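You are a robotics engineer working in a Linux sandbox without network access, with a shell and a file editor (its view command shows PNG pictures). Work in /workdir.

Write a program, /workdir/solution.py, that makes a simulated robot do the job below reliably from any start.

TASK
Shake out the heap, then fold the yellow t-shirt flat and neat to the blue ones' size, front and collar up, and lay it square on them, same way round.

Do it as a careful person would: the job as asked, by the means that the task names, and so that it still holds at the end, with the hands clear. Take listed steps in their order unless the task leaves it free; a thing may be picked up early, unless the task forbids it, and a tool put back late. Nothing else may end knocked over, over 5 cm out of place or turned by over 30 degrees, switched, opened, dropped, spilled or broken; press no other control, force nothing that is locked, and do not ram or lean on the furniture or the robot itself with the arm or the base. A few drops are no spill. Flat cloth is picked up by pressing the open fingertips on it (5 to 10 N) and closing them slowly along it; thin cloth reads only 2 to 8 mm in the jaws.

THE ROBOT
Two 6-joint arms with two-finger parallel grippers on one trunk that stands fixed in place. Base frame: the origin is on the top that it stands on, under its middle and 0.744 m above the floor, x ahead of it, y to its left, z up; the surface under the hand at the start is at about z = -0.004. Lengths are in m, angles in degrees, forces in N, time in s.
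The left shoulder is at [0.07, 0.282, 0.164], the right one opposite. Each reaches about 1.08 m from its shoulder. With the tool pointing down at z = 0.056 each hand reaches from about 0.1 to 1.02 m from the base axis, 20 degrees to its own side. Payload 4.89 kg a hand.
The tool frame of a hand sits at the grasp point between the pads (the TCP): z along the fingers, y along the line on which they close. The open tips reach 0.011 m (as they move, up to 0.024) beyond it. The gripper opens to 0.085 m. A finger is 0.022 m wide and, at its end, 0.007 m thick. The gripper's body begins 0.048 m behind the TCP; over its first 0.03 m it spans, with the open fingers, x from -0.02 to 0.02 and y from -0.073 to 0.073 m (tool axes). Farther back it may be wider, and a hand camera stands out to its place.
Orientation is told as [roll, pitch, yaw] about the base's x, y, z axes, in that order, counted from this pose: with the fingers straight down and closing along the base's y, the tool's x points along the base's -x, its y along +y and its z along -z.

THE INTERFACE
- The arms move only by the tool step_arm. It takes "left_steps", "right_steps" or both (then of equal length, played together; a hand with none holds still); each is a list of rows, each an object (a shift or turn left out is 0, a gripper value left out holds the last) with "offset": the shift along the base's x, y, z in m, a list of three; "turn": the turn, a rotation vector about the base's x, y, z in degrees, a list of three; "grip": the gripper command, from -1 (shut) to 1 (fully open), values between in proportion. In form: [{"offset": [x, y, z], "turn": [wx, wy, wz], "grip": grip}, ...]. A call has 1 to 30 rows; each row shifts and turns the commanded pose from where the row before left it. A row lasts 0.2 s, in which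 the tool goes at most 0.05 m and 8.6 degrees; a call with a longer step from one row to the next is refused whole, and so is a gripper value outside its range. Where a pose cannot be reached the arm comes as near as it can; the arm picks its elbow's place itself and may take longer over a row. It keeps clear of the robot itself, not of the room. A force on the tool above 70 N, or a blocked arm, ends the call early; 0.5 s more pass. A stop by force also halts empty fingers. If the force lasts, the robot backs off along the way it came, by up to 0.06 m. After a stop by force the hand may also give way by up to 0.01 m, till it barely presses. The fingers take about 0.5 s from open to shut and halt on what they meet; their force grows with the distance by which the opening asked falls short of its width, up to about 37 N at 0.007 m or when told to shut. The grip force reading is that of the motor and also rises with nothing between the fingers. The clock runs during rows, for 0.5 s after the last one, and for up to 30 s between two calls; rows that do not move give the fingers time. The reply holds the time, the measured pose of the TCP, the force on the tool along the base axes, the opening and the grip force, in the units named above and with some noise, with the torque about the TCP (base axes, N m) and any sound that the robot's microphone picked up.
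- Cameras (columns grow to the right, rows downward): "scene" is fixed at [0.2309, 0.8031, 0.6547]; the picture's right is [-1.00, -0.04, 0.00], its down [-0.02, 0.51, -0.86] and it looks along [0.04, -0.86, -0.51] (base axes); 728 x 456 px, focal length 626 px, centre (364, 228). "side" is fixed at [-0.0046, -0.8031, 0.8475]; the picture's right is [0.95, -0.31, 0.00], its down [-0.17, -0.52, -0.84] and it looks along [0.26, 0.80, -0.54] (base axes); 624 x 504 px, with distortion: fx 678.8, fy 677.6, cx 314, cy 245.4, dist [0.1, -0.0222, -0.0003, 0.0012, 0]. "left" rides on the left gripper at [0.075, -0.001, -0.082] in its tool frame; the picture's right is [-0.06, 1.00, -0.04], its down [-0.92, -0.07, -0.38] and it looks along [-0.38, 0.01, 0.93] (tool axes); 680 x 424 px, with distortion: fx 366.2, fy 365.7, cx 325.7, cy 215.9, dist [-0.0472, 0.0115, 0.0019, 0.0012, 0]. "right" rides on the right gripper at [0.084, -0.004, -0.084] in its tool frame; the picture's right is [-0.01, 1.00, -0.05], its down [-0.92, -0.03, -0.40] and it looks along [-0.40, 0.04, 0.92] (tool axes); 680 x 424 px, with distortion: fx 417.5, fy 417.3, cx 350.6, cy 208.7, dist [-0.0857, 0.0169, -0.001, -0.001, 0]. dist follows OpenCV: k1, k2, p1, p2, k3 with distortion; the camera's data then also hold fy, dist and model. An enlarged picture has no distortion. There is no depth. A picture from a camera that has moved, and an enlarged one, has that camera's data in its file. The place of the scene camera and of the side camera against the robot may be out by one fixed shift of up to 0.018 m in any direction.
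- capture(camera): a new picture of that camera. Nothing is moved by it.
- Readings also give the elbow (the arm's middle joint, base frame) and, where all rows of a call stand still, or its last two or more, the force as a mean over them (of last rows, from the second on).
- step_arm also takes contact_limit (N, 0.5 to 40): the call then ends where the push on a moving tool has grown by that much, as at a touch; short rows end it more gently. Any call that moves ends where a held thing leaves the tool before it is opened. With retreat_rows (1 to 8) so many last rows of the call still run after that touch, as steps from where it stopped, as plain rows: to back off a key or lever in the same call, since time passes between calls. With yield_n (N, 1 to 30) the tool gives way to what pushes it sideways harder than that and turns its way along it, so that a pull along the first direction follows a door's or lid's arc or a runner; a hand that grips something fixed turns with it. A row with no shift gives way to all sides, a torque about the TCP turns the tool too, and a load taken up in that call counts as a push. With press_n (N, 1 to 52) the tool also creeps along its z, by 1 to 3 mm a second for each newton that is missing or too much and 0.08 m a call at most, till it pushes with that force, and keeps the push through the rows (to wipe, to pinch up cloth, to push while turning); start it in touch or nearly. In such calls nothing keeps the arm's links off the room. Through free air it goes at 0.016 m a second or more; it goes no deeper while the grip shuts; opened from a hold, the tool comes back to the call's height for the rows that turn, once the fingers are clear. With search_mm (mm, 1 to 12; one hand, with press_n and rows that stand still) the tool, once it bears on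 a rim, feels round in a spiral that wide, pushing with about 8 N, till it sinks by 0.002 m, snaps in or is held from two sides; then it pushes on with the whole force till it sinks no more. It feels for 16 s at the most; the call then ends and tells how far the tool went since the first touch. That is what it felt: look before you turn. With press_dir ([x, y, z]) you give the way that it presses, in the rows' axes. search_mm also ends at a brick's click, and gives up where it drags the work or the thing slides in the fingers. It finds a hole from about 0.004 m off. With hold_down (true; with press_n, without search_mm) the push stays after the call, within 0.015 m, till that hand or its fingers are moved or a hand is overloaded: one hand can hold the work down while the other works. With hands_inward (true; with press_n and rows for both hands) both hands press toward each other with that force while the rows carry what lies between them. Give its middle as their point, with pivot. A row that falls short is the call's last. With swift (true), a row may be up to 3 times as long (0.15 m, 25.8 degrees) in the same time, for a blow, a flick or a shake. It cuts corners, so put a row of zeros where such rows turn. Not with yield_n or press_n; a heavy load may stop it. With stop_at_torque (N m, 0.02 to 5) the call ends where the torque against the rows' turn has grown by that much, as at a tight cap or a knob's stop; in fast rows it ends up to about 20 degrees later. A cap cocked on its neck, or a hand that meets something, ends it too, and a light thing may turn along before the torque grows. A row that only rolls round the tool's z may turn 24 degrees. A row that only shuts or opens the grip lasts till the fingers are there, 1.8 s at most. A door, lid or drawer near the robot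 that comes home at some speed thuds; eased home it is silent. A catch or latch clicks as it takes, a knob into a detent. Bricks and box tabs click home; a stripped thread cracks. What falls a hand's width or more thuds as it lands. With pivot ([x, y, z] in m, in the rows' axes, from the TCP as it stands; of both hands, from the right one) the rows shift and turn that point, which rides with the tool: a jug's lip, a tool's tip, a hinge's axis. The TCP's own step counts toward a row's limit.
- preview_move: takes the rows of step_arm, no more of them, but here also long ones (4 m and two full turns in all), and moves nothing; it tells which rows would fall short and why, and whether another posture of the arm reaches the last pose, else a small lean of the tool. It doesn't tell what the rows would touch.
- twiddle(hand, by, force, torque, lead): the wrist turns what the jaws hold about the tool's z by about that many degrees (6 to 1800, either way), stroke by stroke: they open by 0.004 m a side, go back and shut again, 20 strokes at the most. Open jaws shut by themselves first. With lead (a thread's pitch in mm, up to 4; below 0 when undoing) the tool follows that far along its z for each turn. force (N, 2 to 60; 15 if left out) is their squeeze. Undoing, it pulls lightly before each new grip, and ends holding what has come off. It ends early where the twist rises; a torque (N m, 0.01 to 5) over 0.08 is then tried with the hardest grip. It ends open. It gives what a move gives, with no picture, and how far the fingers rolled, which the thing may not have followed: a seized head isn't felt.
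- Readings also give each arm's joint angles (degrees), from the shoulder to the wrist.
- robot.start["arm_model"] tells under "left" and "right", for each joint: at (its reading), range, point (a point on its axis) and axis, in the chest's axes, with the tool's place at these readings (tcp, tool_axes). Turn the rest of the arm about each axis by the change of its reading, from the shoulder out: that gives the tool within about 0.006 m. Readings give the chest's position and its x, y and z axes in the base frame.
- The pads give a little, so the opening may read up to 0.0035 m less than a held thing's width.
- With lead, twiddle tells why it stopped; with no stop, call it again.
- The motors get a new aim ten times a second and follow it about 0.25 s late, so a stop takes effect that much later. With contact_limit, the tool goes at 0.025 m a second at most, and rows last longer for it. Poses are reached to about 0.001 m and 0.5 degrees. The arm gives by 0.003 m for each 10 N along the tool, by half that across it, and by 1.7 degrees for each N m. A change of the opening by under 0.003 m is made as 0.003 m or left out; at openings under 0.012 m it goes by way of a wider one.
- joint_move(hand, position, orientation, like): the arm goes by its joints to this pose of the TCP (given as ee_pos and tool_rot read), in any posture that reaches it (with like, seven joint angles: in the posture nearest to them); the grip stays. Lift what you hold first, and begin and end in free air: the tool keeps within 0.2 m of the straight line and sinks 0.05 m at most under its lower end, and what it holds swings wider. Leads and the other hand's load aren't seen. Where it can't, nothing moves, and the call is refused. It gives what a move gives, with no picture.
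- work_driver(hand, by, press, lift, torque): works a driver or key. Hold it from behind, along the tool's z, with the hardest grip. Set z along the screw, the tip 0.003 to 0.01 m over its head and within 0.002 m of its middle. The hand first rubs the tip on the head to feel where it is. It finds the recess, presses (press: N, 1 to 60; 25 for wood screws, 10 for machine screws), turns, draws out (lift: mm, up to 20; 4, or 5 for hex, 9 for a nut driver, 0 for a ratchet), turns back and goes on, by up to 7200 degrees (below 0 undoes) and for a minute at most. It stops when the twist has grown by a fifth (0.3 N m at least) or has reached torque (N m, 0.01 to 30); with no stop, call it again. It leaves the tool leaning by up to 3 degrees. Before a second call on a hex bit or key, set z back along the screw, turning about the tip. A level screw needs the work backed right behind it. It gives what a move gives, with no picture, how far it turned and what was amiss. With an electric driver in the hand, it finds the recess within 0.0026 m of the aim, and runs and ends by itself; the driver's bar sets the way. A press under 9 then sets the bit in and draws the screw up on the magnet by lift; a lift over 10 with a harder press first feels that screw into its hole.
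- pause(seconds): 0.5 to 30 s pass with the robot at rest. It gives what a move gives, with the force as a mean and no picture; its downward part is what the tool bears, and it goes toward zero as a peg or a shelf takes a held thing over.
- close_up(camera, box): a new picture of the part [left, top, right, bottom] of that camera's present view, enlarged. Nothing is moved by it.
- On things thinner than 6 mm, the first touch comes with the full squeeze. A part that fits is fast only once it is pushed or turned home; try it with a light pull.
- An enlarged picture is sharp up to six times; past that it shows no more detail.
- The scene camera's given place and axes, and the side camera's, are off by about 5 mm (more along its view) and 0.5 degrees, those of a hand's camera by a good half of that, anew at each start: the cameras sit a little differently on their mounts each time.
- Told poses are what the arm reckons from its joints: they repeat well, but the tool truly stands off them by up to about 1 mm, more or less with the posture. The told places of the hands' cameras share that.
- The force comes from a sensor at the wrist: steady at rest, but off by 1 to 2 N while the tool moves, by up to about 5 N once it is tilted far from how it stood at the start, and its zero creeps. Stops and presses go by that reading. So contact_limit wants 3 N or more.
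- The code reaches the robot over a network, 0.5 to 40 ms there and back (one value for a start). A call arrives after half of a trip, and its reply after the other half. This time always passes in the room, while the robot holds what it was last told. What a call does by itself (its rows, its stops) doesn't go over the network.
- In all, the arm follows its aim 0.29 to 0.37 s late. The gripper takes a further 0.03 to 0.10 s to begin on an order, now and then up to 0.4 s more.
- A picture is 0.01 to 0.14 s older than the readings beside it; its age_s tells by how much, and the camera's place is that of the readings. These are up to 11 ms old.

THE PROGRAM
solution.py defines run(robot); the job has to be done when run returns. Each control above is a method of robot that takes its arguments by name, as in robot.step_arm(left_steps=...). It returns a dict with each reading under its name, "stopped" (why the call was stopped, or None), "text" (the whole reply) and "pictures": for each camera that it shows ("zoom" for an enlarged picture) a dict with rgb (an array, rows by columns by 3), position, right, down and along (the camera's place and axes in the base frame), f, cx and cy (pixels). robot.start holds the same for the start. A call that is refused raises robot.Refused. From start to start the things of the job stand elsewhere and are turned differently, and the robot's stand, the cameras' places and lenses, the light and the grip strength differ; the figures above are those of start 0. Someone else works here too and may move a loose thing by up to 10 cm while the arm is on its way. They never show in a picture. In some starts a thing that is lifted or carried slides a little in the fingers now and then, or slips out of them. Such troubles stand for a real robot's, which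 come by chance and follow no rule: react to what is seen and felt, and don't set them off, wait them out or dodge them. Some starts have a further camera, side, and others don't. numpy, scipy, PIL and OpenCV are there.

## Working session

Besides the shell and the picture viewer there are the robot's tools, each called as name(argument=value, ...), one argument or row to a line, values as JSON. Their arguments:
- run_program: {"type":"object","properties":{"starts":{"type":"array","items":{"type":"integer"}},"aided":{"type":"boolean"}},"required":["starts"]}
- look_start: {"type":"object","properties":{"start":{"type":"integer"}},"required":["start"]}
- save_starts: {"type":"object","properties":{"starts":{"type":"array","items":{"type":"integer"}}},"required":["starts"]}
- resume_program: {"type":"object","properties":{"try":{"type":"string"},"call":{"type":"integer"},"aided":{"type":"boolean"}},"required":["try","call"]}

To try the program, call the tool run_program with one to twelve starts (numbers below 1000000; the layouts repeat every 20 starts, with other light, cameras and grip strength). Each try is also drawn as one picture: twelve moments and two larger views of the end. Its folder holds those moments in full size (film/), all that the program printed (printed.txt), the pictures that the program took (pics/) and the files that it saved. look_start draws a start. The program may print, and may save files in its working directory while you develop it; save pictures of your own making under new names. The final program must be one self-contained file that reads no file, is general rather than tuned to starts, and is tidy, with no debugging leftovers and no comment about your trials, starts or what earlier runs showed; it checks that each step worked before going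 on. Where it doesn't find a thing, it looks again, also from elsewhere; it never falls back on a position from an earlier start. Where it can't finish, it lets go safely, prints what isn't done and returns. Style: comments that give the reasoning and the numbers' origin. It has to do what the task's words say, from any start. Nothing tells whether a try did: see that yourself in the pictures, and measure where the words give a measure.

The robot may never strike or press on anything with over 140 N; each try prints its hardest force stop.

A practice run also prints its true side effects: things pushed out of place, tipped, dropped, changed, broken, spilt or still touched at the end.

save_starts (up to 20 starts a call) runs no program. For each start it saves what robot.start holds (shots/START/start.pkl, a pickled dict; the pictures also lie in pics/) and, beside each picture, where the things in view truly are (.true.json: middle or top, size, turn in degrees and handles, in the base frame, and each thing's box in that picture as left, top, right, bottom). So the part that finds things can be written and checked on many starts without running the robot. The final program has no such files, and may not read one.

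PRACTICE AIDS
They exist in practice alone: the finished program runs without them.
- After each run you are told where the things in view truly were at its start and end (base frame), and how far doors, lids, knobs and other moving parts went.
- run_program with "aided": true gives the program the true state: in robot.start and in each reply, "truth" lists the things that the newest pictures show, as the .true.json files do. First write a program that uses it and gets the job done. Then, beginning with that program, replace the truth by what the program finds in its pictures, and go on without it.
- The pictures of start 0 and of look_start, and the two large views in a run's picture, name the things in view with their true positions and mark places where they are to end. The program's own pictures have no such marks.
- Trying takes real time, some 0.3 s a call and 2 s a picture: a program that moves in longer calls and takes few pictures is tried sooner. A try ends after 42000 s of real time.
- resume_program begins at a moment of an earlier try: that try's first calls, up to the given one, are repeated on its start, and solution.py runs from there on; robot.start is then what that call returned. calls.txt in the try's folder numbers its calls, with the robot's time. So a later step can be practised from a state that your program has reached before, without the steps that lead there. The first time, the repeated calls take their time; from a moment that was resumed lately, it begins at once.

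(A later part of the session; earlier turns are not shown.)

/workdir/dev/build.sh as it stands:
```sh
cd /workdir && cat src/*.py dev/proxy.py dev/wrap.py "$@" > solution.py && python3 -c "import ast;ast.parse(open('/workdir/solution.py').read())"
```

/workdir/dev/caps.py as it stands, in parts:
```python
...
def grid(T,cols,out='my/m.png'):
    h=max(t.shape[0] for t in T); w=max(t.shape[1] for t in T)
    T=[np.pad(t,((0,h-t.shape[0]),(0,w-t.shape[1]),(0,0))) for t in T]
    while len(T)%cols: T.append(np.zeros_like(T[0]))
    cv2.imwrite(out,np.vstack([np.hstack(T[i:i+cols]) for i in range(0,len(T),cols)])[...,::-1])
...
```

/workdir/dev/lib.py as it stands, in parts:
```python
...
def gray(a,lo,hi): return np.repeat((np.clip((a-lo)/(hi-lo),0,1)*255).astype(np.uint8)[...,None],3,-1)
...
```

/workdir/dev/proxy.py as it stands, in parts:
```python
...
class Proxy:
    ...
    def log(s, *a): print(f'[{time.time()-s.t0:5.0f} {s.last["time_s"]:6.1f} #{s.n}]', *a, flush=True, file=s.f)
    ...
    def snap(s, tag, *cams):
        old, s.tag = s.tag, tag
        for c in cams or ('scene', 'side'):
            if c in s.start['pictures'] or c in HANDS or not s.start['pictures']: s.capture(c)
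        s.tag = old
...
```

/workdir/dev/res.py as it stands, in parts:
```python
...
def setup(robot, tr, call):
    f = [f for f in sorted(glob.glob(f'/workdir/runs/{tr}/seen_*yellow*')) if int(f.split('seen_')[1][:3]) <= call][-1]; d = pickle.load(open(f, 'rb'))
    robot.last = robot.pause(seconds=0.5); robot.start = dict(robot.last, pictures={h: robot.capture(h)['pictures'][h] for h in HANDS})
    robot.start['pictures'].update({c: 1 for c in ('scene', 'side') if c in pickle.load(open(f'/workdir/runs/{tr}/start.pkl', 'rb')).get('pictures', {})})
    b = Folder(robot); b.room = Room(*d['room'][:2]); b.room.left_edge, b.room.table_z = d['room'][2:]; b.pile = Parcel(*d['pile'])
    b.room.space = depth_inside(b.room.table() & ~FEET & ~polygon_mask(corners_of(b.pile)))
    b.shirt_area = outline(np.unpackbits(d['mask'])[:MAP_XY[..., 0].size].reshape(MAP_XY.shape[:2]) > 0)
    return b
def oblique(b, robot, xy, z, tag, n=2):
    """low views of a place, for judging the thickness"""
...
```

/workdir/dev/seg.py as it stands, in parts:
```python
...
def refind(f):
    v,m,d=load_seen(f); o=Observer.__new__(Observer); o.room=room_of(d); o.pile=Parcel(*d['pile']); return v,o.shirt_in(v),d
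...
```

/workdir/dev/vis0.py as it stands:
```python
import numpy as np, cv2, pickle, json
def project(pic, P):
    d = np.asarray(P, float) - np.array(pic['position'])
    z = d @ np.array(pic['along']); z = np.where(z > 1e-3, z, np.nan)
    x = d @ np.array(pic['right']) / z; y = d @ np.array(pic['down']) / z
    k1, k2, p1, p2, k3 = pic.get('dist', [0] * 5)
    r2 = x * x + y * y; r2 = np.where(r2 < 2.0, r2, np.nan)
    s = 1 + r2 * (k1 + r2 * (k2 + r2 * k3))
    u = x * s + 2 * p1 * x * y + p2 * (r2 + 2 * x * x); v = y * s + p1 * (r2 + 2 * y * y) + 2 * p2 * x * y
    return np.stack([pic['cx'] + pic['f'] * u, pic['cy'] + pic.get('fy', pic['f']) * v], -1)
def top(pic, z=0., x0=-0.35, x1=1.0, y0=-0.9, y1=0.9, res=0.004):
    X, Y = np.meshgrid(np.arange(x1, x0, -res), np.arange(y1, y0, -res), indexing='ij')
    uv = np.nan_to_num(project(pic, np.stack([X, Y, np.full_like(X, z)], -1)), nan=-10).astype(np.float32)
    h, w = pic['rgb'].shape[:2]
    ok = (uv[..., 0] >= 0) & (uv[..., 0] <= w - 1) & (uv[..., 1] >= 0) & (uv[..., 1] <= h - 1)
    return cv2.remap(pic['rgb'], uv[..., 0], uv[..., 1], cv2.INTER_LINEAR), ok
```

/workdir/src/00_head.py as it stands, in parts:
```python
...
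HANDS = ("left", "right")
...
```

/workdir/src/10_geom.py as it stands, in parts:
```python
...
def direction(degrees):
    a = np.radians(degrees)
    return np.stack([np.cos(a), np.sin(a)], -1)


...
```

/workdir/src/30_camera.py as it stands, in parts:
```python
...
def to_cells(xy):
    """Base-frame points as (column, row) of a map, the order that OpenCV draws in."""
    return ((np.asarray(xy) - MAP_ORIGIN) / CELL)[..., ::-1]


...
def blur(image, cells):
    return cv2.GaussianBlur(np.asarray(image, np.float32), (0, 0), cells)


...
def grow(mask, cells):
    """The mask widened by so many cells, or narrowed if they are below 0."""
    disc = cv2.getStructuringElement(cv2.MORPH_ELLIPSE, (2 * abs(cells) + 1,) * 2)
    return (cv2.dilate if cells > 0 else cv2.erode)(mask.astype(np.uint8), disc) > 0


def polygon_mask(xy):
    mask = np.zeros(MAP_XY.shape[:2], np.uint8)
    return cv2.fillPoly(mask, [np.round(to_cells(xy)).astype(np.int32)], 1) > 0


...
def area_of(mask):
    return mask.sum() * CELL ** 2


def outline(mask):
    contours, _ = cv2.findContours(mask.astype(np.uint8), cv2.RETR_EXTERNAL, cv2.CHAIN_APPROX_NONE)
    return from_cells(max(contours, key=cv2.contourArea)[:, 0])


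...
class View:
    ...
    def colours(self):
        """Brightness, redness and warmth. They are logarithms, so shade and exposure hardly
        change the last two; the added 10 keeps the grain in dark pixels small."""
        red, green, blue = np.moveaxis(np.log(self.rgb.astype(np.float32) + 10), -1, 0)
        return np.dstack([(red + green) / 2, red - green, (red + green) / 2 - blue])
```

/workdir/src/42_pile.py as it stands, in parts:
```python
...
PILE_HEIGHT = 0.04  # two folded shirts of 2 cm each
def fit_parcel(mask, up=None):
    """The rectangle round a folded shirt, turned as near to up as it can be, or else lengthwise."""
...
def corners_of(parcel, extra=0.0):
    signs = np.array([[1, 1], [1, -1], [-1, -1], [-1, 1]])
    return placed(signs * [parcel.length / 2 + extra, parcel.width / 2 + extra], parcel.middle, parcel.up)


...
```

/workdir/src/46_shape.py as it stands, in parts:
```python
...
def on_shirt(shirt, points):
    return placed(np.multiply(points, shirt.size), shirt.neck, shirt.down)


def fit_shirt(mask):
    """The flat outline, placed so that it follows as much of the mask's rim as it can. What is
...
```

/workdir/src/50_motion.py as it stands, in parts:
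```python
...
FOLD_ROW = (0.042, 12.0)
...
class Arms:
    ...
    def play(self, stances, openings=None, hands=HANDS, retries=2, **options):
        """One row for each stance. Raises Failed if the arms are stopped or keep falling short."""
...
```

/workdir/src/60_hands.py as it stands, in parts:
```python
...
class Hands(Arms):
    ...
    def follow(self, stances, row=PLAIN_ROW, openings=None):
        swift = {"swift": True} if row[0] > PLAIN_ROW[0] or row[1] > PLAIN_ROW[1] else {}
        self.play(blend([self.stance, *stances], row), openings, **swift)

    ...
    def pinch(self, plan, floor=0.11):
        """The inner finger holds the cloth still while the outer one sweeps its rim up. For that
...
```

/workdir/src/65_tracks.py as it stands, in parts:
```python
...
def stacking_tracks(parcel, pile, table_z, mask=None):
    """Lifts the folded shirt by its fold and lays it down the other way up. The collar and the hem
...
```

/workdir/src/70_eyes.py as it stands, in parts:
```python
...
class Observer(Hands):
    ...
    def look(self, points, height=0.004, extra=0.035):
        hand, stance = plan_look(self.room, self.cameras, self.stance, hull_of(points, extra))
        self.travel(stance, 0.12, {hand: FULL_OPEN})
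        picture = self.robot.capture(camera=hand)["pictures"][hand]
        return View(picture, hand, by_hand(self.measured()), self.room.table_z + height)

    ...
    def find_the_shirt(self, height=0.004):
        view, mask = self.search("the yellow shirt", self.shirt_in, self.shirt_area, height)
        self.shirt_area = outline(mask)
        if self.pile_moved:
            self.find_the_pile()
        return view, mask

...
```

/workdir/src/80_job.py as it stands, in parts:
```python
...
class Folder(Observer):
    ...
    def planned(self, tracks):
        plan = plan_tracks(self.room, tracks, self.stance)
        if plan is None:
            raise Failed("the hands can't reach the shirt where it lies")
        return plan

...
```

```bash
cd /workdir && cat > dev/e11.py <<'E'
def do_stack(b, robot, mask, parcel):
    tr = stacking_tracks(parcel, b.pile, b.room.table_z, mask); ah = -b.pile.up
    for i, l in zip(range(-4, 0), (15, 10, -10, -10)): tr[:, i, 4:] = l * ah
    plan = b.planned(tr); robot.log(np.round(plan.stances[-5:], 3).reshape(-1, 12).tolist())
    b.pinch(plan)
    b.follow(plan.stances[3:7], FOLD_ROW)
    b.follow(plan.stances[7:-2], (0.03, 8.3)); robot.snap('over', 'left', 'right')
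    a, c = plan.stances[-3:-1]; sh = np.array([0.3, 0.65, 1.0])
    b.play([a + (c - a) * s for s in sh], {h: 0.012 + 0.05 * sh for h in HANDS}); robot.snap('open', 'left', 'right')
    b.follow(plan.stances[-1:]); robot.tag = 'end'
    v = b.look(corners_of(b.pile), PILE_HEIGHT + 0.015); oblique(b, robot, b.pile.middle, 0.04, 'obl')
def dev_run(robot):
    b = setup(robot, '014_start78', 91)
    v, mask = b.find_the_shirt(0.012); parcel = fit_parcel(mask, direction(-100)); robot.log(parcel, b.pile)
    do_stack(b, robot, mask, parcel)
E
sh dev/build.sh dev/res.py dev/e11.py
```

```text
(no output)
```

resume_program(
  try="014_start78",
  call=91,
  aided=true,
)

```text
start 78: the program ran to its end; ended at 209 s after 22 calls; force stops 0; side effects: none; picture: runs/022_start78/film.png
truly, at the start (base frame, m): yellow t-shirt middle [0.141, 0.123, 0.026], its own corners (two of the hem, then the upper outer ends) [[0.107, 0.122, 0.004], [0.129, 0.107, -0.003], [0.168, 0.022, -0.003], [0.147, 0.226, -0.003]], the middle of its top edge [0.188, 0.125, -0.003], 21% lying open; folded blue t-shirt middle [0.311, -0.188, 0.026]; folded blue t-shirt middle [0.305, -0.182, 0.005]
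truly, at the end (base frame, m): yellow t-shirt middle [0.288, -0.187, 0.046], its own corners (two of the hem, then the upper outer ends) [[0.386, -0.132, 0.037], [0.373, -0.248, 0.039], [0.306, -0.234, 0.044], [0.335, -0.138, 0.044]], the middle of its top edge [0.408, -0.196, 0.038], 29% lying open; folded blue t-shirt middle [0.311, -0.188, 0.025]; folded blue t-shirt middle [0.305, -0.182, 0.005]
```

```bash
cd /workdir; R=$(ls -d runs/* | tail -n 1); cut -c1-260 $R/log.txt | tail -n 20; python3 dev/caps.py 4 490 $(ls $R/cap_* | tail -n 7);python3 -c "
import pickle,glob
d=pickle.load(open(glob.glob('$R/cap_*end.pkl')[0],'rb'))
for t in d['truth']: print(t)
"
```

```text
[    4  186.4 #5] == planned [1.969, ['right', 'left'], '<(13, 2, 6)>'] cpu 0.1
[    4  186.4 #5] [[0.323, -0.113, 0.217, -91.5, -9.997, 0.262, 0.321, -0.266, 0.218, 88.5, -7.254, -6.884], [0.252, -0.108, 0.156, -91.5, -6.884, 7.254, 0.247, -0.261, 0.155, 88.5, -9.997, 0.262], [0.222, -0.106, 0.079, -91.5, 0.262, 9.997, 0.221, -0.257, 0.0
[    6  189.5 #6]   10r swift=True l:[0.341,0.1861,0.0698] F[-0.1,-0.1,0.5] o53.2 r:[0.4937,0.1414,0.07] F[-0.4,1.6,0.2] o56.4
[   20  190.9 #7]   3r l:[0.3413,0.1853,0.0226] F[-2.6,-1.1,10.1] o54.4 r:[0.4892,0.1432,0.0226] F[-1.0,0.9,6.6] o56.8
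[   56  192.6 #8]   5r l:[0.3354,0.1627,0.0274] F[1.6,1.7,10.0] o7.6 r:[0.4815,0.119,0.0281] F[0.1,3.6,6.0] o7.2
[  113  196.3 #9]   15r swift=True l:[0.4475,-0.1178,0.2959] F[0.0,-0.9,0.2] o6.4 r:[0.4436,-0.2706,0.2965] F[-0.2,1.0,-0.3] o6.4
[  185  199.8 #10]   13r l:[0.222,-0.1071,0.0803] F[1.2,0.1,1.4] o6.4 r:[0.221,-0.2568,0.0801] F[0.1,1.3,0.5] o6.4
[  186  199.8 #11]   cap left over [[0.384, -0.131, 0.038], [0.372, -0.247, 0.039], [0.305, -0.234, 0.043], [0.333, -0.137, 0.044]] [0.407, -0.193, 0.038] 0.27 0.077
[  188  199.8 #12]   cap right over [[0.384, -0.131, 0.038], [0.372, -0.247, 0.039], [0.305, -0.234, 0.043], [0.333, -0.137, 0.044]] [0.407, -0.193, 0.038] 0.27 0.077
[  213  201.1 #13]   3r l:[0.1967,-0.1061,0.0748] F[0.9,-0.2,-0.2] o61.6 r:[0.196,-0.2569,0.0766] F[0.3,1.4,0.3] o62.0
[  214  201.1 #14]   cap left open [[0.385, -0.132, 0.037], [0.373, -0.248, 0.039], [0.306, -0.234, 0.043], [0.335, -0.138, 0.044]] [0.408, -0.196, 0.038] 0.29 0.069
[  215  201.1 #15]   cap right open [[0.385, -0.132, 0.037], [0.373, -0.248, 0.039], [0.306, -0.234, 0.043], [0.335, -0.138, 0.044]] [0.408, -0.196, 0.038] 0.29 0.069
[  226  202.3 #16]   2r l:[0.1969,-0.1013,0.1246] F[-0.2,-0.3,0.4] o61.6 r:[0.1987,-0.2529,0.1261] F[-0.2,1.2,-0.2] o62.0
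[  227  203.8 #17]   3r swift=True l:[0.1623,0.1372,0.2509] F[-0.2,-0.4,0.4] o61.6 r:[0.3055,-0.1457,0.3716] F[0.2,0.2,0.1] o84.8
[  228  203.8 #18]   cap right end [[0.386, -0.132, 0.037], [0.373, -0.248, 0.039], [0.306, -0.234, 0.044], [0.335, -0.138, 0.044]] [0.408, -0.196, 0.038] 0.29 0.071
[  231  206.8 #19]   11r swift=True l:[0.3551,0.3676,0.2506] F[0.0,-1.0,-0.1] o61.6 r:[0.3111,-0.0601,0.1821] F[0.8,1.0,0.0] o84.8
[  232  206.8 #20]   cap right obl [[0.386, -0.132, 0.037], [0.373, -0.248, 0.039], [0.306, -0.234, 0.044], [0.335, -0.138, 0.044]] [0.408, -0.196, 0.038] 0.29 0.071
[  234  208.8 #21]   6r swift=True l:[0.3547,0.3672,0.2508] F[0.3,-0.8,0.1] o61.6 r:[0.1791,-0.1839,0.1823] F[0.4,-0.2,0.8] o84.8
[  234  208.8 #22]   cap right obl [[0.386, -0.132, 0.037], [0.373, -0.248, 0.039], [0.306, -0.234, 0.044], [0.335, -0.138, 0.044]] [0.408, -0.196, 0.038] 0.29 0.071
[  234  208.8 #22] END
{'name': 'yellow t-shirt', 'centre': [0.288, -0.187, 0.046], 'corners': [[0.4, -0.274, 0.053], [0.399, -0.096, 0.036], [0.198, -0.098, 0.055], [0.198, -0.274, 0.062]], 'top_z': 0.071, 'own_corners': [[0.386, -0.132, 0.037], [0.373, -0.248, 0.039], [0.306, -0.234, 0.044], [0.335, -0.138, 0.044]], 'lies_open': 0.29, 'neck': [0.408, -0.196, 0.038]}
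{'name': 'folded blue t-shirt', 'centre': [0.311, -0.188, 0.025], 'corners': [[0.396, -0.285, 0.031], [0.403, -0.098, 0.032], [0.199, -0.116, 0.025], [0.195, -0.257, 0.024]], 'top_z': 0.036}
{'name': 'folded blue t-shirt', 'centre': [0.305, -0.182, 0.005], 'corners': [[0.386, -0.282, 0.012], [0.424, -0.126, 0.011], [0.197, -0.106, 0.008], [0.186, -0.245, 0.007]], 'top_z': 0.015}
```

View /workdir/my/m.png

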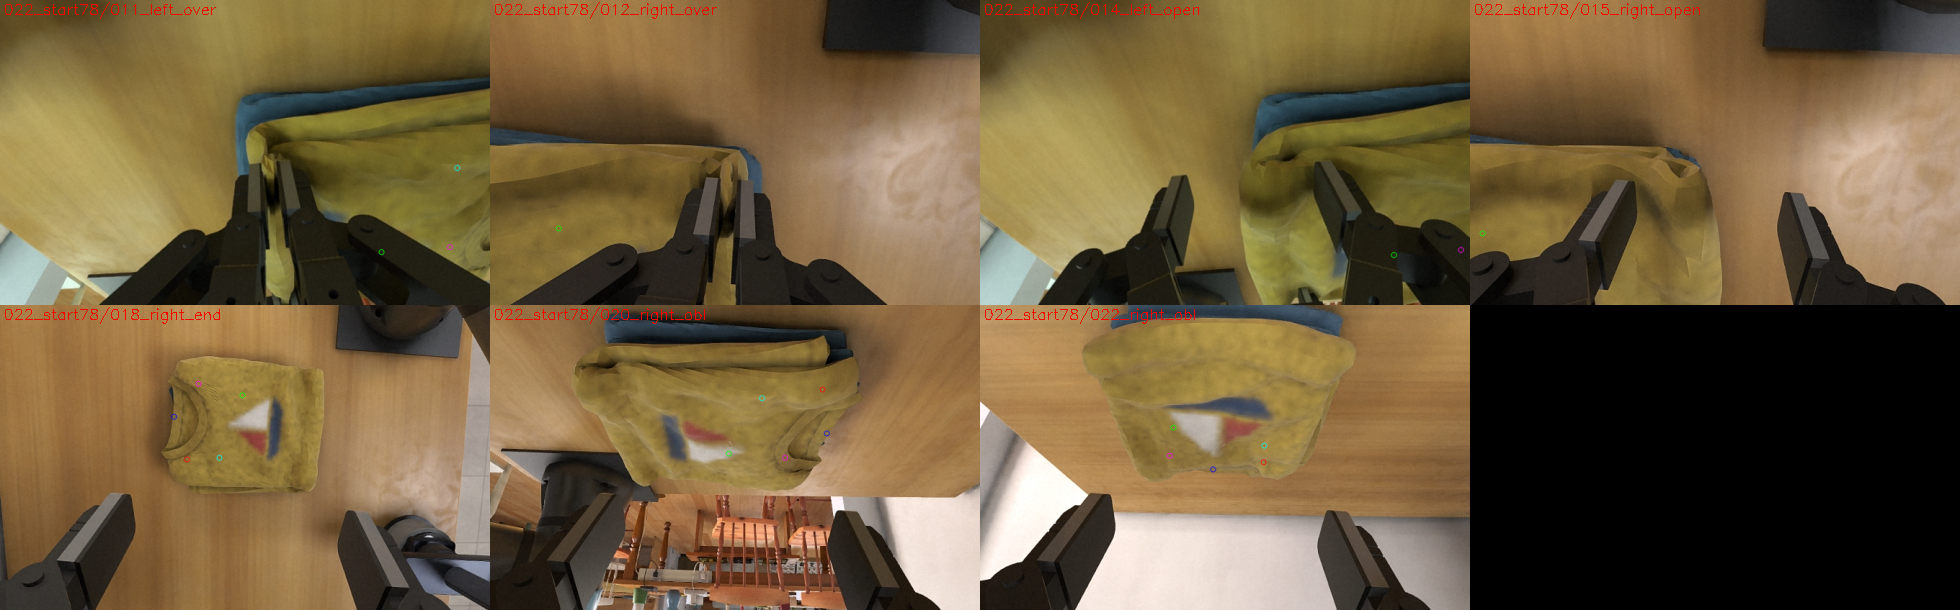

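```bash
cd /workdir && grep -h "left the tool" runs/01[2-4]*/log.txt | cut -c1-220; cat > dev/t22.py <<'E'
exec(open('/workdir/dev/seg.py').read().split("def job")[0])
F=['014_start78/seen_070','014_start78/seen_058','014_start64/seen_057','014_start68/seen_070','014_start60/seen_097','014_start73/seen_060','017_start78/seen_033','018_start78/seen_030','020_start78/seen_015','019_start78/seen_037','014_start78/seen_091','014_start68/seen_091','014_start64/seen_078','016_start78/seen_005']
T=[]
for f in F:
    f=glob.glob('runs/'+f+'*yellow*')[0]; v,m,d=refind(f); inner=grow(m,-8)
    if area_of(m)>0.1: s=fit_shirt(m); inner&=polygon_mask(on_shirt(s,[[0.03,-0.11],[0.03,0.11],[0.39,0.11],[0.39,-0.11]]))
    L=blur(v.colours()[...,0],2.0); dark=cv2.morphologyEx(L,cv2.MORPH_BLACKHAT,cv2.getStructuringElement(cv2.MORPH_ELLIPSE,(21,21)))*inner
    print(f[5:30],[round(area_of(dark>t)*1e4,1) for t in (0.08,0.12,0.16,0.2,0.25)])
    c=np.round(to_cells(outline(m).mean(0))).astype(int); sl=(slice(c[1]-135,c[1]+135),slice(c[0]-135,c[0]+135))
    T.append(np.vstack([v.rgb[sl],gray(dark[sl],0,0.3)]))
grid(T,7)
E
python3 dev/t22.py
```

```text
014_start78/seen_070_yell [np.float64(74.4), np.float64(24.4), np.float64(8.8), np.float64(2.2), np.float64(0.0)]
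014_start78/seen_058_yell [np.float64(61.6), np.float64(37.7), np.float64(28.0), np.float64(19.6), np.float64(15.2)]
014_start64/seen_057_yell [np.float64(55.2), np.float64(9.3), np.float64(0.4), np.float64(0.0), np.float64(0.0)]
014_start68/seen_070_yell [np.float64(47.4), np.float64(9.4), np.float64(2.3), np.float64(0.4), np.float64(0.2)]
014_start60/seen_097_yell [np.float64(22.9), np.float64(4.5), np.float64(0.6), np.float64(0.0), np.float64(0.0)]
014_start73/seen_060_yell [np.float64(102.5), np.float64(36.6), np.float64(12.0), np.float64(2.6), np.float64(0.3)]
017_start78/seen_033_yell [np.float64(171.0), np.float64(90.7), np.float64(51.3), np.float64(35.2), np.float64(18.6)]
018_start78/seen_030_yell [np.float64(122.0), np.float64(64.0), np.float64(39.0), np.float64(29.3), np.float64(20.7)]
020_start78/seen_015_yell [np.float64(150.6), np.float64(74.1), np.float64(43.8), np.float64(29.0), np.float64(16.9)]
019_start78/seen_037_yell [np.float64(80.2), np.float64(18.6), np.float64(4.1), np.float64(0.4), np.float64(0.1)]
014_start78/seen_091_yell [np.float64(51.0), np.float64(20.0), np.float64(7.7), np.float64(2.4), np.float64(0.4)]
014_start68/seen_091_yell [np.float64(62.9), np.float64(41.1), np.float64(27.5), np.float64(18.8), np.float64(7.9)]
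014_start64/seen_078_yell [np.float64(105.5), np.float64(76.4), np.float64(60.1), np.float64(49.2), np.float64(40.0)]
016_start78/seen_005_yell [np.float64(30.4), np.float64(6.4), np.float64(0.7), np.float64(0.0), np.float64(0.0)]
```

View /workdir/my/m.png

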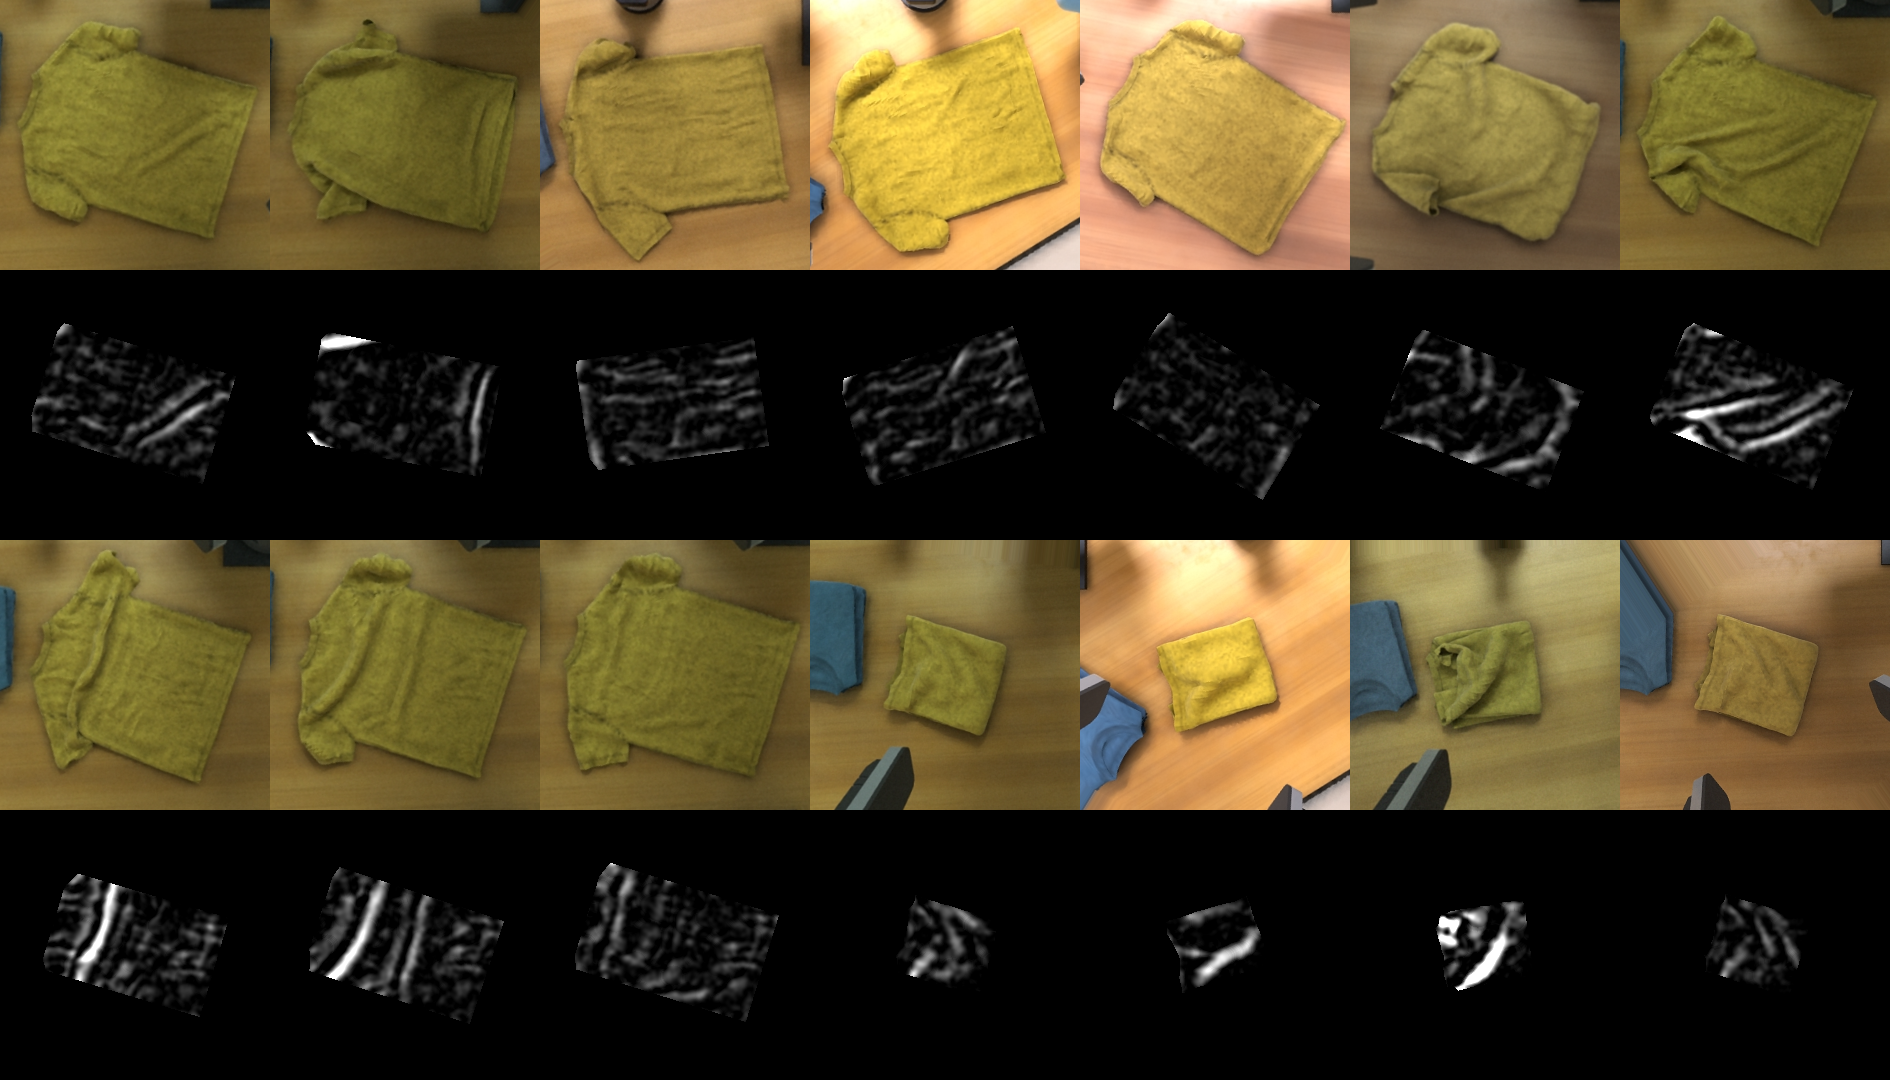

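```bash
cd /workdir && grep -v 'r l:' runs/014_start79/log.txt | cut -c1-170 | head -30; ls runs/014_start79/seen_*; grep -B6 -A3 "recover" runs/014_start61/log.txt | cut -c1-230 | head -40; cat runs/014_start61/printed.txt | head; cat dev/fake.py dev/replay.py
```

```text
[    2    2.3 #1]   6r swift=True l:[0.3561,0.4725,0.2497] F[0.2,0.5,-0.2] o85.3 r:[0.5315,0.2171,0.3732] F[0.2,-0.5,-1.2] o85.3
[    3    2.3 #2]   cap right  [[0.175, 0.054, -0.001], [0.201, 0.053, -0.008], [0.279, 0.0, -0.008], [0.156, 0.164, -0.008]] [0.243, 0.098, -0.008] 0.21 0.091
[   13    8.0 #3]   8r swift=True l:[0.3002,-0.0095,0.3701] F[-0.4,0.3,-1.3] o85.3 r:[0.3192,-0.2694,0.2499] F[-0.4,0.1,-0.2] o85.3
[   14    8.0 #4]   cap left  [[0.175, 0.054, -0.001], [0.201, 0.053, -0.008], [0.279, 0.0, -0.008], [0.156, 0.164, -0.008]] [0.243, 0.098, -0.008] 0.21 0.091
[   15    9.5 #5]   4r swift=True l:[0.3171,0.1149,0.2501] F[0.2,0.0,0.2] o85.3 r:[0.2891,-0.1491,0.3819] F[-0.4,0.2,-0.1] o85.3
[   16    9.5 #6]   cap right  [[0.175, 0.054, -0.001], [0.201, 0.053, -0.008], [0.279, 0.0, -0.008], [0.156, 0.164, -0.008]] [0.243, 0.098, -0.008] 0.21 0.091
[   17    9.5 #6] == fit_pile [[0.232, -0.184], [0.959, -0.284], 0.203, 0.169] cpu 0.1
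[   34   14.4 #7]   3r swift=True l:[0.3552,0.3681,0.2501] F[-0.3,-0.6,-0.3] o85.3 r:[0.3072,0.0285,0.375] F[-0.5,0.5,0.1] o85.3
[   34   14.4 #8]   cap right  [[0.175, 0.054, -0.001], [0.201, 0.053, -0.008], [0.279, 0.0, -0.008], [0.156, 0.164, -0.008]] [0.243, 0.098, -0.008] 0.21 0.091
[   39   17.8 #9]   6r swift=True l:[0.3998,0.0502,0.0631] F[-0.6,0.3,0.2] o40.3 r:[0.163,-0.1382,0.4003] F[-0.5,-0.1,0.2] o85.3
[   41   20.9 #11]   8r contact_limit=4.0 l:[0.4001,0.0502,0.0131] F[-0.3,-0.6,0.9] o40.3 r:[0.1629,-0.1382,0.4003] F[-0.4,-0.3,0.0] o85.3 stopped in row 8 (left hand): t
[   43   23.9 #13]   6r swift=True l:[0.2028,0.0407,0.3756] F[0.5,1.1,0.3] o85.3 r:[0.3196,-0.2703,0.2499] F[-0.7,-0.1,0.2] o85.3
[   44   23.9 #14]   cap left  [[0.175, 0.054, -0.001], [0.201, 0.053, -0.008], [0.279, 0.0, -0.008], [0.156, 0.164, -0.008]] [0.243, 0.098, -0.008] 0.21 0.091
[   50   28.0 #15]   4r swift=True l:[0.0597,0.1201,0.4004] F[0.5,-0.7,-0.1] o85.3 r:[0.3064,0.0302,0.3745] F[-1.0,0.0,0.1] o85.3
[   51   28.0 #16]   cap right  [[0.175, 0.054, -0.001], [0.201, 0.053, -0.008], [0.279, 0.0, -0.008], [0.156, 0.164, -0.008]] [0.243, 0.098, -0.008] 0.21 0.091
[   52   28.0 #16] >> draw_out [0.0, 0.0] 0.04
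[   53   28.0 #16] == best_laying [[0.897, ['left'], '<(11, 2, 6)>'], [[[[0.079, 0.125], [-0.976, 0.216], 0.04]], [0.503, -0.162], [0.5, -0.866]]] cpu 0.0
[   55   31.0 #17]   5r swift=True l:[0.0895,0.123,0.0627] F[0.1,0.3,0.3] o60.5 r:[0.1628,-0.1385,0.4003] F[-0.2,-0.2,-0.4] o85.3
[  135   36.8 #20]   11r swift=True l:[0.2423,0.2875,0.5544] F[-0.1,0.3,-1.1] o3.6 r:[0.1625,-0.1386,0.4001] F[-0.1,-0.1,-0.2] o85.3
[  158   38.7 #21]   6r swift=True l:[0.243,0.2874,0.5544] F[0.4,-0.2,-1.2] o3.6 r:[0.1624,-0.1385,0.4001] F[0.0,0.0,-0.2] o85.3
[  159   38.7 #22]   cap scene shake [[0.206, 0.345, 0.274], [0.247, 0.247, 0.109], [0.242, 0.311, 0.101], [0.286, 0.315, 0.489]] [0.226, 0.307, 0.288] 0.13 0.548
[  210   42.1 #23]   14r swift=True l:[0.5023,-0.1708,0.0291] F[0.2,0.6,0.8] o3.6 r:[0.1625,-0.1387,0.4001] F[-0.2,-0.2,-0.1] o85.3
[  223   43.8 #24] == draw_out [0.5, -0.866] cpu 0.8
[  225   45.9 #25]   7r swift=True l:[0.3442,0.0298,0.4551] F[-0.2,-0.3,1.0] o85.3 r:[0.0601,-0.1205,0.2501] F[-0.1,-0.2,0.3] o85.3
[  225   45.9 #26]   cap left draw_out [[0.364, 0.047, 0.034], [0.312, 0.139, -0.008], [0.302, 0.194, -0.005], [0.528, -0.101, 0.004]] [0.382, 0.04, 0.026] 0.35 0.041
[  231   49.9 #27]   4r swift=True l:[0.1385,-0.0123,0.3749] F[-0.2,0.8,0.7] o85.3 r:[0.3202,-0.2702,0.2501] F[-0.2,-0.6,-0.3] o85.3
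[  232   49.9 #28]   cap left draw_out [[0.364, 0.047, 0.034], [0.312, 0.139, -0.008], [0.302, 0.194, -0.005], [0.528, -0.101, 0.004]] [0.382, 0.04, 0.026] 0.35 0.041
[  233   52.2 #29]   3r swift=True l:[0.4084,-0.0122,0.3754] F[0.7,0.5,0.7] o85.3 r:[0.3558,-0.368,0.2502] F[-0.6,0.2,0.0] o85.3
[  234   52.2 #30]   cap left draw_out [[0.364, 0.047, 0.034], [0.312, 0.139, -0.008], [0.302, 0.194, -0.005], [0.528, -0.101, 0.004]] [0.382, 0.04, 0.026] 0.35 0.041
[  239   56.7 #31]   6r swift=True l:[0.3171,0.1135,0.3997] F[-1.0,0.4,-0.5] o85.3 r:[0.3969,-0.184,0.3734] F[-0.8,1.0,0.3] o85.3
runs/014_start79/seen_006_blue_.pkl
runs/014_start79/seen_008_yellow_.pkl
runs/014_start79/seen_016_yellow_.pkl
runs/014_start79/seen_036_yellow_draw_out.pkl
runs/014_start79/seen_054_yellow_draw_out.pkl
runs/014_start79/seen_066_yellow_spread_by_ends.pkl
runs/014_start79/seen_084_yellow_draw_out.pkl
runs/014_start79/seen_106_yellow_draw_out.pkl
runs/014_start79/seen_118_yellow_spread_by_ends.pkl
[   41   19.6 #13]   8r contact_limit=4.0 l:[0.42,0.1105,0.0166] F[0.4,0.0,1.8] o40.4 r:[0.317,-0.1134,0.2502] F[-0.3,0.1,-0.4] o85.2 stopped in row 8 (left hand): the force on the tool changed by as much as was asked; the command
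[   42   20.5 #14]   1r l:[0.4196,0.1104,0.0622] F[0.1,-0.2,0.9] o40.4 r:[0.317,-0.1134,0.2502] F[-0.2,0.1,-0.3] o85.2
[   48   24.4 #15]   6r swift=True l:[0.1488,0.1437,0.3649] F[2.6,-1.3,0.1] o85.2 r:[0.2526,-0.1904,0.2498] F[-0.4,0.5,0.1] o85.2
[   49   24.4 #16]   cap left  [[0.013, 0.132, 0.003], [0.039, 0.135, -0.004], [0.125, 0.096, -0.005], [-0.024, 0.237, -0.004]] [0.073, 0.186, -0.004] 0.22 0.095
[   49   24.4 #16] >> draw_out [0.0, 0.0] 0.04
[   51   24.4 #16] == best_laying [[2.44, ['left'], '<(11, 2, 6)>'], [[[[-0.069, 0.093], [-0.797, -0.603], 0.04]], [0.324, 0.487], [0.259, 0.966]]] cpu 0.7
[   57   24.4 #16] >> recover
[   61   30.0 #17]   1r l:[0.1487,0.1431,0.365] F[2.4,-1.3,0.7] o85.2 r:[0.2528,-0.1904,0.2499] F[-0.1,0.3,0.0] o85.2
[   61   30.9 #18]   1r l:[0.1487,0.1431,0.365] F[2.7,-1.2,0.7] o85.2 r:[0.2528,-0.1905,0.2499] F[-0.2,0.4,0.0] o85.2
[   62   31.8 #19]   1r l:[0.1487,0.1431,0.365] F[2.6,-0.9,0.6] o85.2 r:[0.2528,-0.1904,0.2499] F[-0.1,0.6,0.0] o85.2
[   62   31.8 #19] == recover [0.0, 0.0] cpu 0.0
[   65   34.3 #20]   2r swift=True l:[0.3239,0.1186,0.4505] F[3.1,-0.4,0.9] o85.2 r:[0.2528,-0.1905,0.2498] F[-0.1,0.3,-0.1] o85.2
[   66   34.3 #21]   cap left recover [[0.013, 0.132, 0.003], [0.039, 0.135, -0.004], [0.125, 0.096, -0.005], [-0.024, 0.237, -0.004]] [0.073, 0.186, -0.004] 0.22 0.095
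[   66   34.3 #21] >> draw_out [0.0, 0.0] 0.04
[   67   34.3 #21] == best_laying [[3.369, ['left'], '<(11, 2, 6)>'], [[[[0.142, 0.084], [0.788, -0.615], 0.04]], [0.324, 0.487], [0.259, 0.966]]] cpu 0.3
[   69   37.2 #22]   6r swift=True l:[0.1511,0.0976,0.0726] F[1.0,-1.3,-0.3] o60.4 r:[0.3196,-0.2706,0.2502] F[-0.5,0.1,0.3] o85.2
--
[  660  111.3 #63]   cap left draw_out [[0.338, 0.431, -0.002], [0.189, 0.277, -0.003], [0.191, -0.014, 0.001], [0.399, 0.344, -0.005]] [0.259, 0.201, 0.035] 0.42 0.054
[  661  111.3 #63] >> spread_by_ends [-0.259, -0.966]
[  661  111.3 #63] == best_laying [[15.502, ['right', 'left'], '<(11, 2, 6)>'], [[[[0.185, -0.033], [-0.369, -0.93], 0.028], [[0.343, 0.431], [0.283, 0.959], 0.028]], [0.189, 0.337], [-0.5, 0.866]]] cpu 0.3
[  664  115.1 #64]   10r swift=True l:[0.3421,0.4277,0.0654] F[0.3,0.5,-0.1] o48.0 r:[0.1861,-0.0304,0.0662] F[-0.1,0.4,0.3] o47.5
[  671  116.3 #65]   3r l:[0.3428,0.4272,0.0185] F[-1.7,-0.4,10.8] o48.8 r:[0.187,-0.0294,0.0176] F[-0.5,-0.3,5.0] o48.0
[  692  118.1 #66]   4r l:[0.3381,0.4079,0.0214] F[0.1,-2.2,8.4] o2.9 r:[0.1945,-0.0085,0.0209] F[0.1,-0.3,2.4] o2.9 stops so far: 1, the hardest at 93 N stopped in row 4 (left hand): the force on the tool passed its limit at 93 N
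[  692  118.1 #66] >> recover
[  702  119.0 #67]   1r l:[0.338,0.4079,0.0216] F[0.2,-1.6,5.7] o2.9 r:[0.1945,-0.0086,0.0211] F[0.0,-0.2,1.7] o2.9 stops so far: 1, the hardest at 93 N
[  721  121.1 #68]   1r l:[0.338,0.4078,0.0222] F[0.4,-0.7,0.3] o44.4 r:[0.1945,-0.0087,0.0205] F[-0.5,0.0,0.0] o44.4 stops so far: 1, the hardest at 93 N
[  729  122.2 #69]   2r l:[0.337,0.4079,0.0702] F[-0.2,0.3,0.0] o44.4 r:[0.1944,-0.0083,0.0706] F[0.0,0.4,-0.1] o44.4 stops so far: 1, the hardest at 93 N
[  729  122.2 #69] == recover [0.0, 0.0] cpu 0.0
[  731  124.5 #70]   8r swift=True l:[0.327,0.2087,0.3705] F[0.8,-0.5,0.8] o85.2 r:[0.1968,-0.0445,0.2494] F[-0.3,0.0,-0.6] o44.4 stops so far: 1, the hardest at 93 N
[  732  124.5 #71]   cap left recover [[0.339, 0.424, -0.001], [0.189, 0.277, -0.004], [0.191, -0.007, -0.002], [0.399, 0.343, -0.005]] [0.259, 0.2, 0.031] 0.41 0.051
[  732  124.5 #71] >> draw_out [0.0, 0.0] 0.04
[  732  124.5 #71] == best_laying [[0.058, ['left'], '<(11, 2, 6)>'], [[[[0.398, 0.36], [0.773, 0.634], 0.04]], [0.196, -0.027], [-0.259, -0.966]]] cpu 0.2
[  734  127.3 #72]   6r swift=True l:[0.3892,0.3535,0.066] F[-0.2,-0.1,0.5] o60.4 r:[0.4936,-0.1704,0.2494] F[-0.5,0.1,-0.3] o44.4 stops so far: 1, the hardest at 93 N
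--
[ 1056  165.2 #93] >> lay_flat [[0.19, 0.126], [0.082, 0.997], 0.92, '<(168,)>', '<(168,)>'] False
[ 1068  165.2 #93] == best_laying [[10.064, ['left', 'right'], '<(11, 2, 6)>'], [[[[0.316, 0.148], [0.294, -0.956], 0.028], [[0.067, 0.163], [-0.447, -0.895], 0.028]], [0.214, 0.096], [-0.361, -0.933]]] cpu 0.9
[ 1076  179.6 #94]   7r swift=True l:[0.3238,0.154,0.0659] F[1.0,-0.2,0.3] o48.4 r:[0.0797,0.1502,0.0708] F[-1.2,0.4,0.0] o48.4 stops so far: 1, the hardest at 93 N
[ 1083  180.9 #95]   3r l:[0.3196,0.1528,0.0188] F[-0.7,0.0,9.5] o48.8 r:[0.0741,0.1591,0.0229] F[-1.4,0.9,0.4] o48.4 stops so far: 1, the hardest at 93 N
[ 1108  183.0 #96]   4r l:[0.3145,0.1718,0.0211] F[1.5,-3.9,11.2] o3.2 r:[0.0844,0.179,0.0217] F[-1.9,-0.7,4.6] o2.4 stops so far: 1, the hardest at 93 N
[ 1119  184.1 #97]   9r swift=True l:[0.3159,0.206,0.1604] F[0.3,-0.5,0.4] o3.2 r:[0.0859,0.2114,0.1516] F[-1.3,0.4,-1.1] o2.4 left hand out of reach, approached as far as the arm can: row 2 (row 2: the arm would meet the other ar
Trying again: the arms have no free way to their next place
Trying again: stopped in row 4 (left hand): the force on the tool passed its limit at 93 N (the readings are from after the stop); the commanded pose is now the measured one
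Trying again: a pose was out of reach
# kinematic stand-in for the robot, to catch programming errors: shows a fixed table picture
exec(open('/workdir/dev/lib.py').read())
class Fake:
    Refused=RuntimeError
    def __init__(s,k):
        s.start=pickle.load(open(f'/workdir/shots/{k}/start.pkl','rb')); s.r={a:b for a,b in s.start.items() if a!='pictures'}; s.r['text']=''
        s.cams={h:HandCamera(s.start['pictures'][h],poses_of(s.r)[h]) for h in HANDS}
        vs=[load_view(f)[0] for p in ('005_left','008_left','003_right','009_right') for f in glob.glob(f'/workdir/runs/006_start{k}/cap_{p}*.pkl')]
        num=sum(v.rgb*(blur(grow(v.seen,-12),6)[...,None]*v.seen[...,None]*3**i+1e-6) for i,v in enumerate(vs)); den=sum(blur(grow(v.seen,-12),6)[...,None]*v.seen[...,None]*3**i+1e-6 for i,v in enumerate(vs)); s.map=(num/den).astype(np.uint8)
    def step_arm(s,left_steps=None,right_steps=None,swift=False,contact_limit=None):
        s.r['stopped']=None
        for h,rows in (('left',left_steps),('right',right_steps)):
            for row in rows or []:
                assert np.linalg.norm(row['offset'])<=0.05*(3 if swift else 1) and np.linalg.norm(row['turn'])<=8.6*(3 if swift else 1),row
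                s.r[h+'_ee_pos']=(np.array(s.r[h+'_ee_pos'])+row['offset']).round(4).tolist()
                s.r[h+'_tool_rot']=(Rotation.from_rotvec(row['turn'],degrees=True)*Rotation.from_euler('xyz',s.r[h+'_tool_rot'],degrees=True)).as_euler('xyz',degrees=True).tolist()
                if 'grip' in row: s.r[h+'_opening']=max(0.002,(row['grip']+1)/2*0.085)
                if contact_limit and s.r[h+'_ee_pos'][2]<0.02: s.r['stopped']='touch'; break
        s.r['time_s']+=0.2*len(left_steps or right_steps)+0.5; return dict(s.r)
    def capture(s,camera):
        if camera not in HANDS: return dict(pictures={camera:s.start['pictures'][camera]})
        p=s.cams[camera].at(poses_of(s.r)[camera]); p['dist']=[0]*5; H,W=p['rgb'].shape[:2]; u,v=np.meshgrid(np.arange(W),np.arange(H))
        d=((u-p['cx'])/p['f'])[...,None]*p['right']+((v-p['cy'])/p.get('fy',p['f']))[...,None]*p['down']+p['along']
        xy=p['position'][:2]-d[...,:2]/d[...,2:]*p['position'][2]; p['rgb']=np.clip(cv2.remap(s.map,to_cells(xy).astype(np.float32),None,cv2.INTER_LINEAR)+np.random.normal(size=(H,W,3))*1.5,0,255).astype(np.uint8)
        return dict(pictures={camera:p})
os.makedirs('/tmp/fake_start1',exist_ok=True); os.chdir('/tmp/fake_start1'); os.system('rm -f *')
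G={}; exec(open('/workdir/solution.py').read(),G); G['SIM_LIMIT']=float(sys.argv[2]); G['run'](Fake(int(sys.argv[1])))
# replays a try's own solution.py against its saved pictures; dumps the stances of each play()
import sys, os, re, glob, pickle, numpy as np
from scipy.spatial.transform import Rotation
d=os.path.abspath(sys.argv[1]); L={}
for l in open(d+'/log.txt'):
    m=re.match(r'\[.*#(\d+)\]\s+\d+r ',l)
    if m: L[int(m[1])]=l
class R:
    Refused=RuntimeError
    def __init__(s): s.start=pickle.load(open(d+'/start.pkl','rb')); s.r={a:b for a,b in s.start.items() if a!='pictures'}; s.n=0
    def step_arm(s,left_steps=None,right_steps=None,**kw):
        s.n+=1; l=L[s.n]; m=re.search(r'stopped in row (\d+)|can: row (\d+)',l); k=int(m[1] or m[2]) if m else 99
        for h,rows in (('left',left_steps),('right',right_steps)):
            p=np.array(s.r[h+'_ee_pos'])
            for row in (rows or [])[:k]:
                p=p+row['offset']; s.r[h+'_tool_rot']=(Rotation.from_rotvec(row['turn'],degrees=True)*Rotation.from_euler('xyz',s.r[h+'_tool_rot'],degrees=True)).as_euler('xyz',degrees=True).tolist()
            g=re.search(h[0]+r':(\[.*?\]) F(\[.*?\]) o([-\d.]+)',l); s.r[h+'_ee_pos']=eval(g[1]); s.r[h+'_opening']=float(g[3])/1000
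            if np.linalg.norm(p-s.r[h+'_ee_pos'])>0.02 and not m: print('diverged',s.n,h,p,g[1])
        s.r['text']=l; s.r['stopped']=l if 'stopped in' in l else None
        return dict(s.r)
    def capture(s,camera):
        s.n+=1; c=pickle.load(open(glob.glob(f'{d}/cap_{s.n:03d}_*')[0],'rb')); s.r.update(c['last']); return dict(pictures={camera:c['pic']},truth=c['truth'])
os.makedirs('/tmp/rp_start1',exist_ok=True); os.chdir('/tmp/rp_start1')
G={}; exec(open(d+'/solution.py').read(),G); G['SIM_LIMIT']=1e9; rob=R(); OUT={}
old=G['Arms'].play
def play(self,stances,*a,**k):
    OUT[rob.n+1]=(np.array([self.stance,*stances]),(self.room.wall_normal,self.room.wall_distance,self.room.left_edge,self.room.table_z))
    if rob.n+1>=int(sys.argv[2]): raise KeyboardInterrupt
    return old(self,stances,*a,**k)
G['Arms'].play=play; G['run'](rob); print(sys.argv[1],rob.n); pickle.dump(OUT,open(d+'/plays.pkl','wb'))
```

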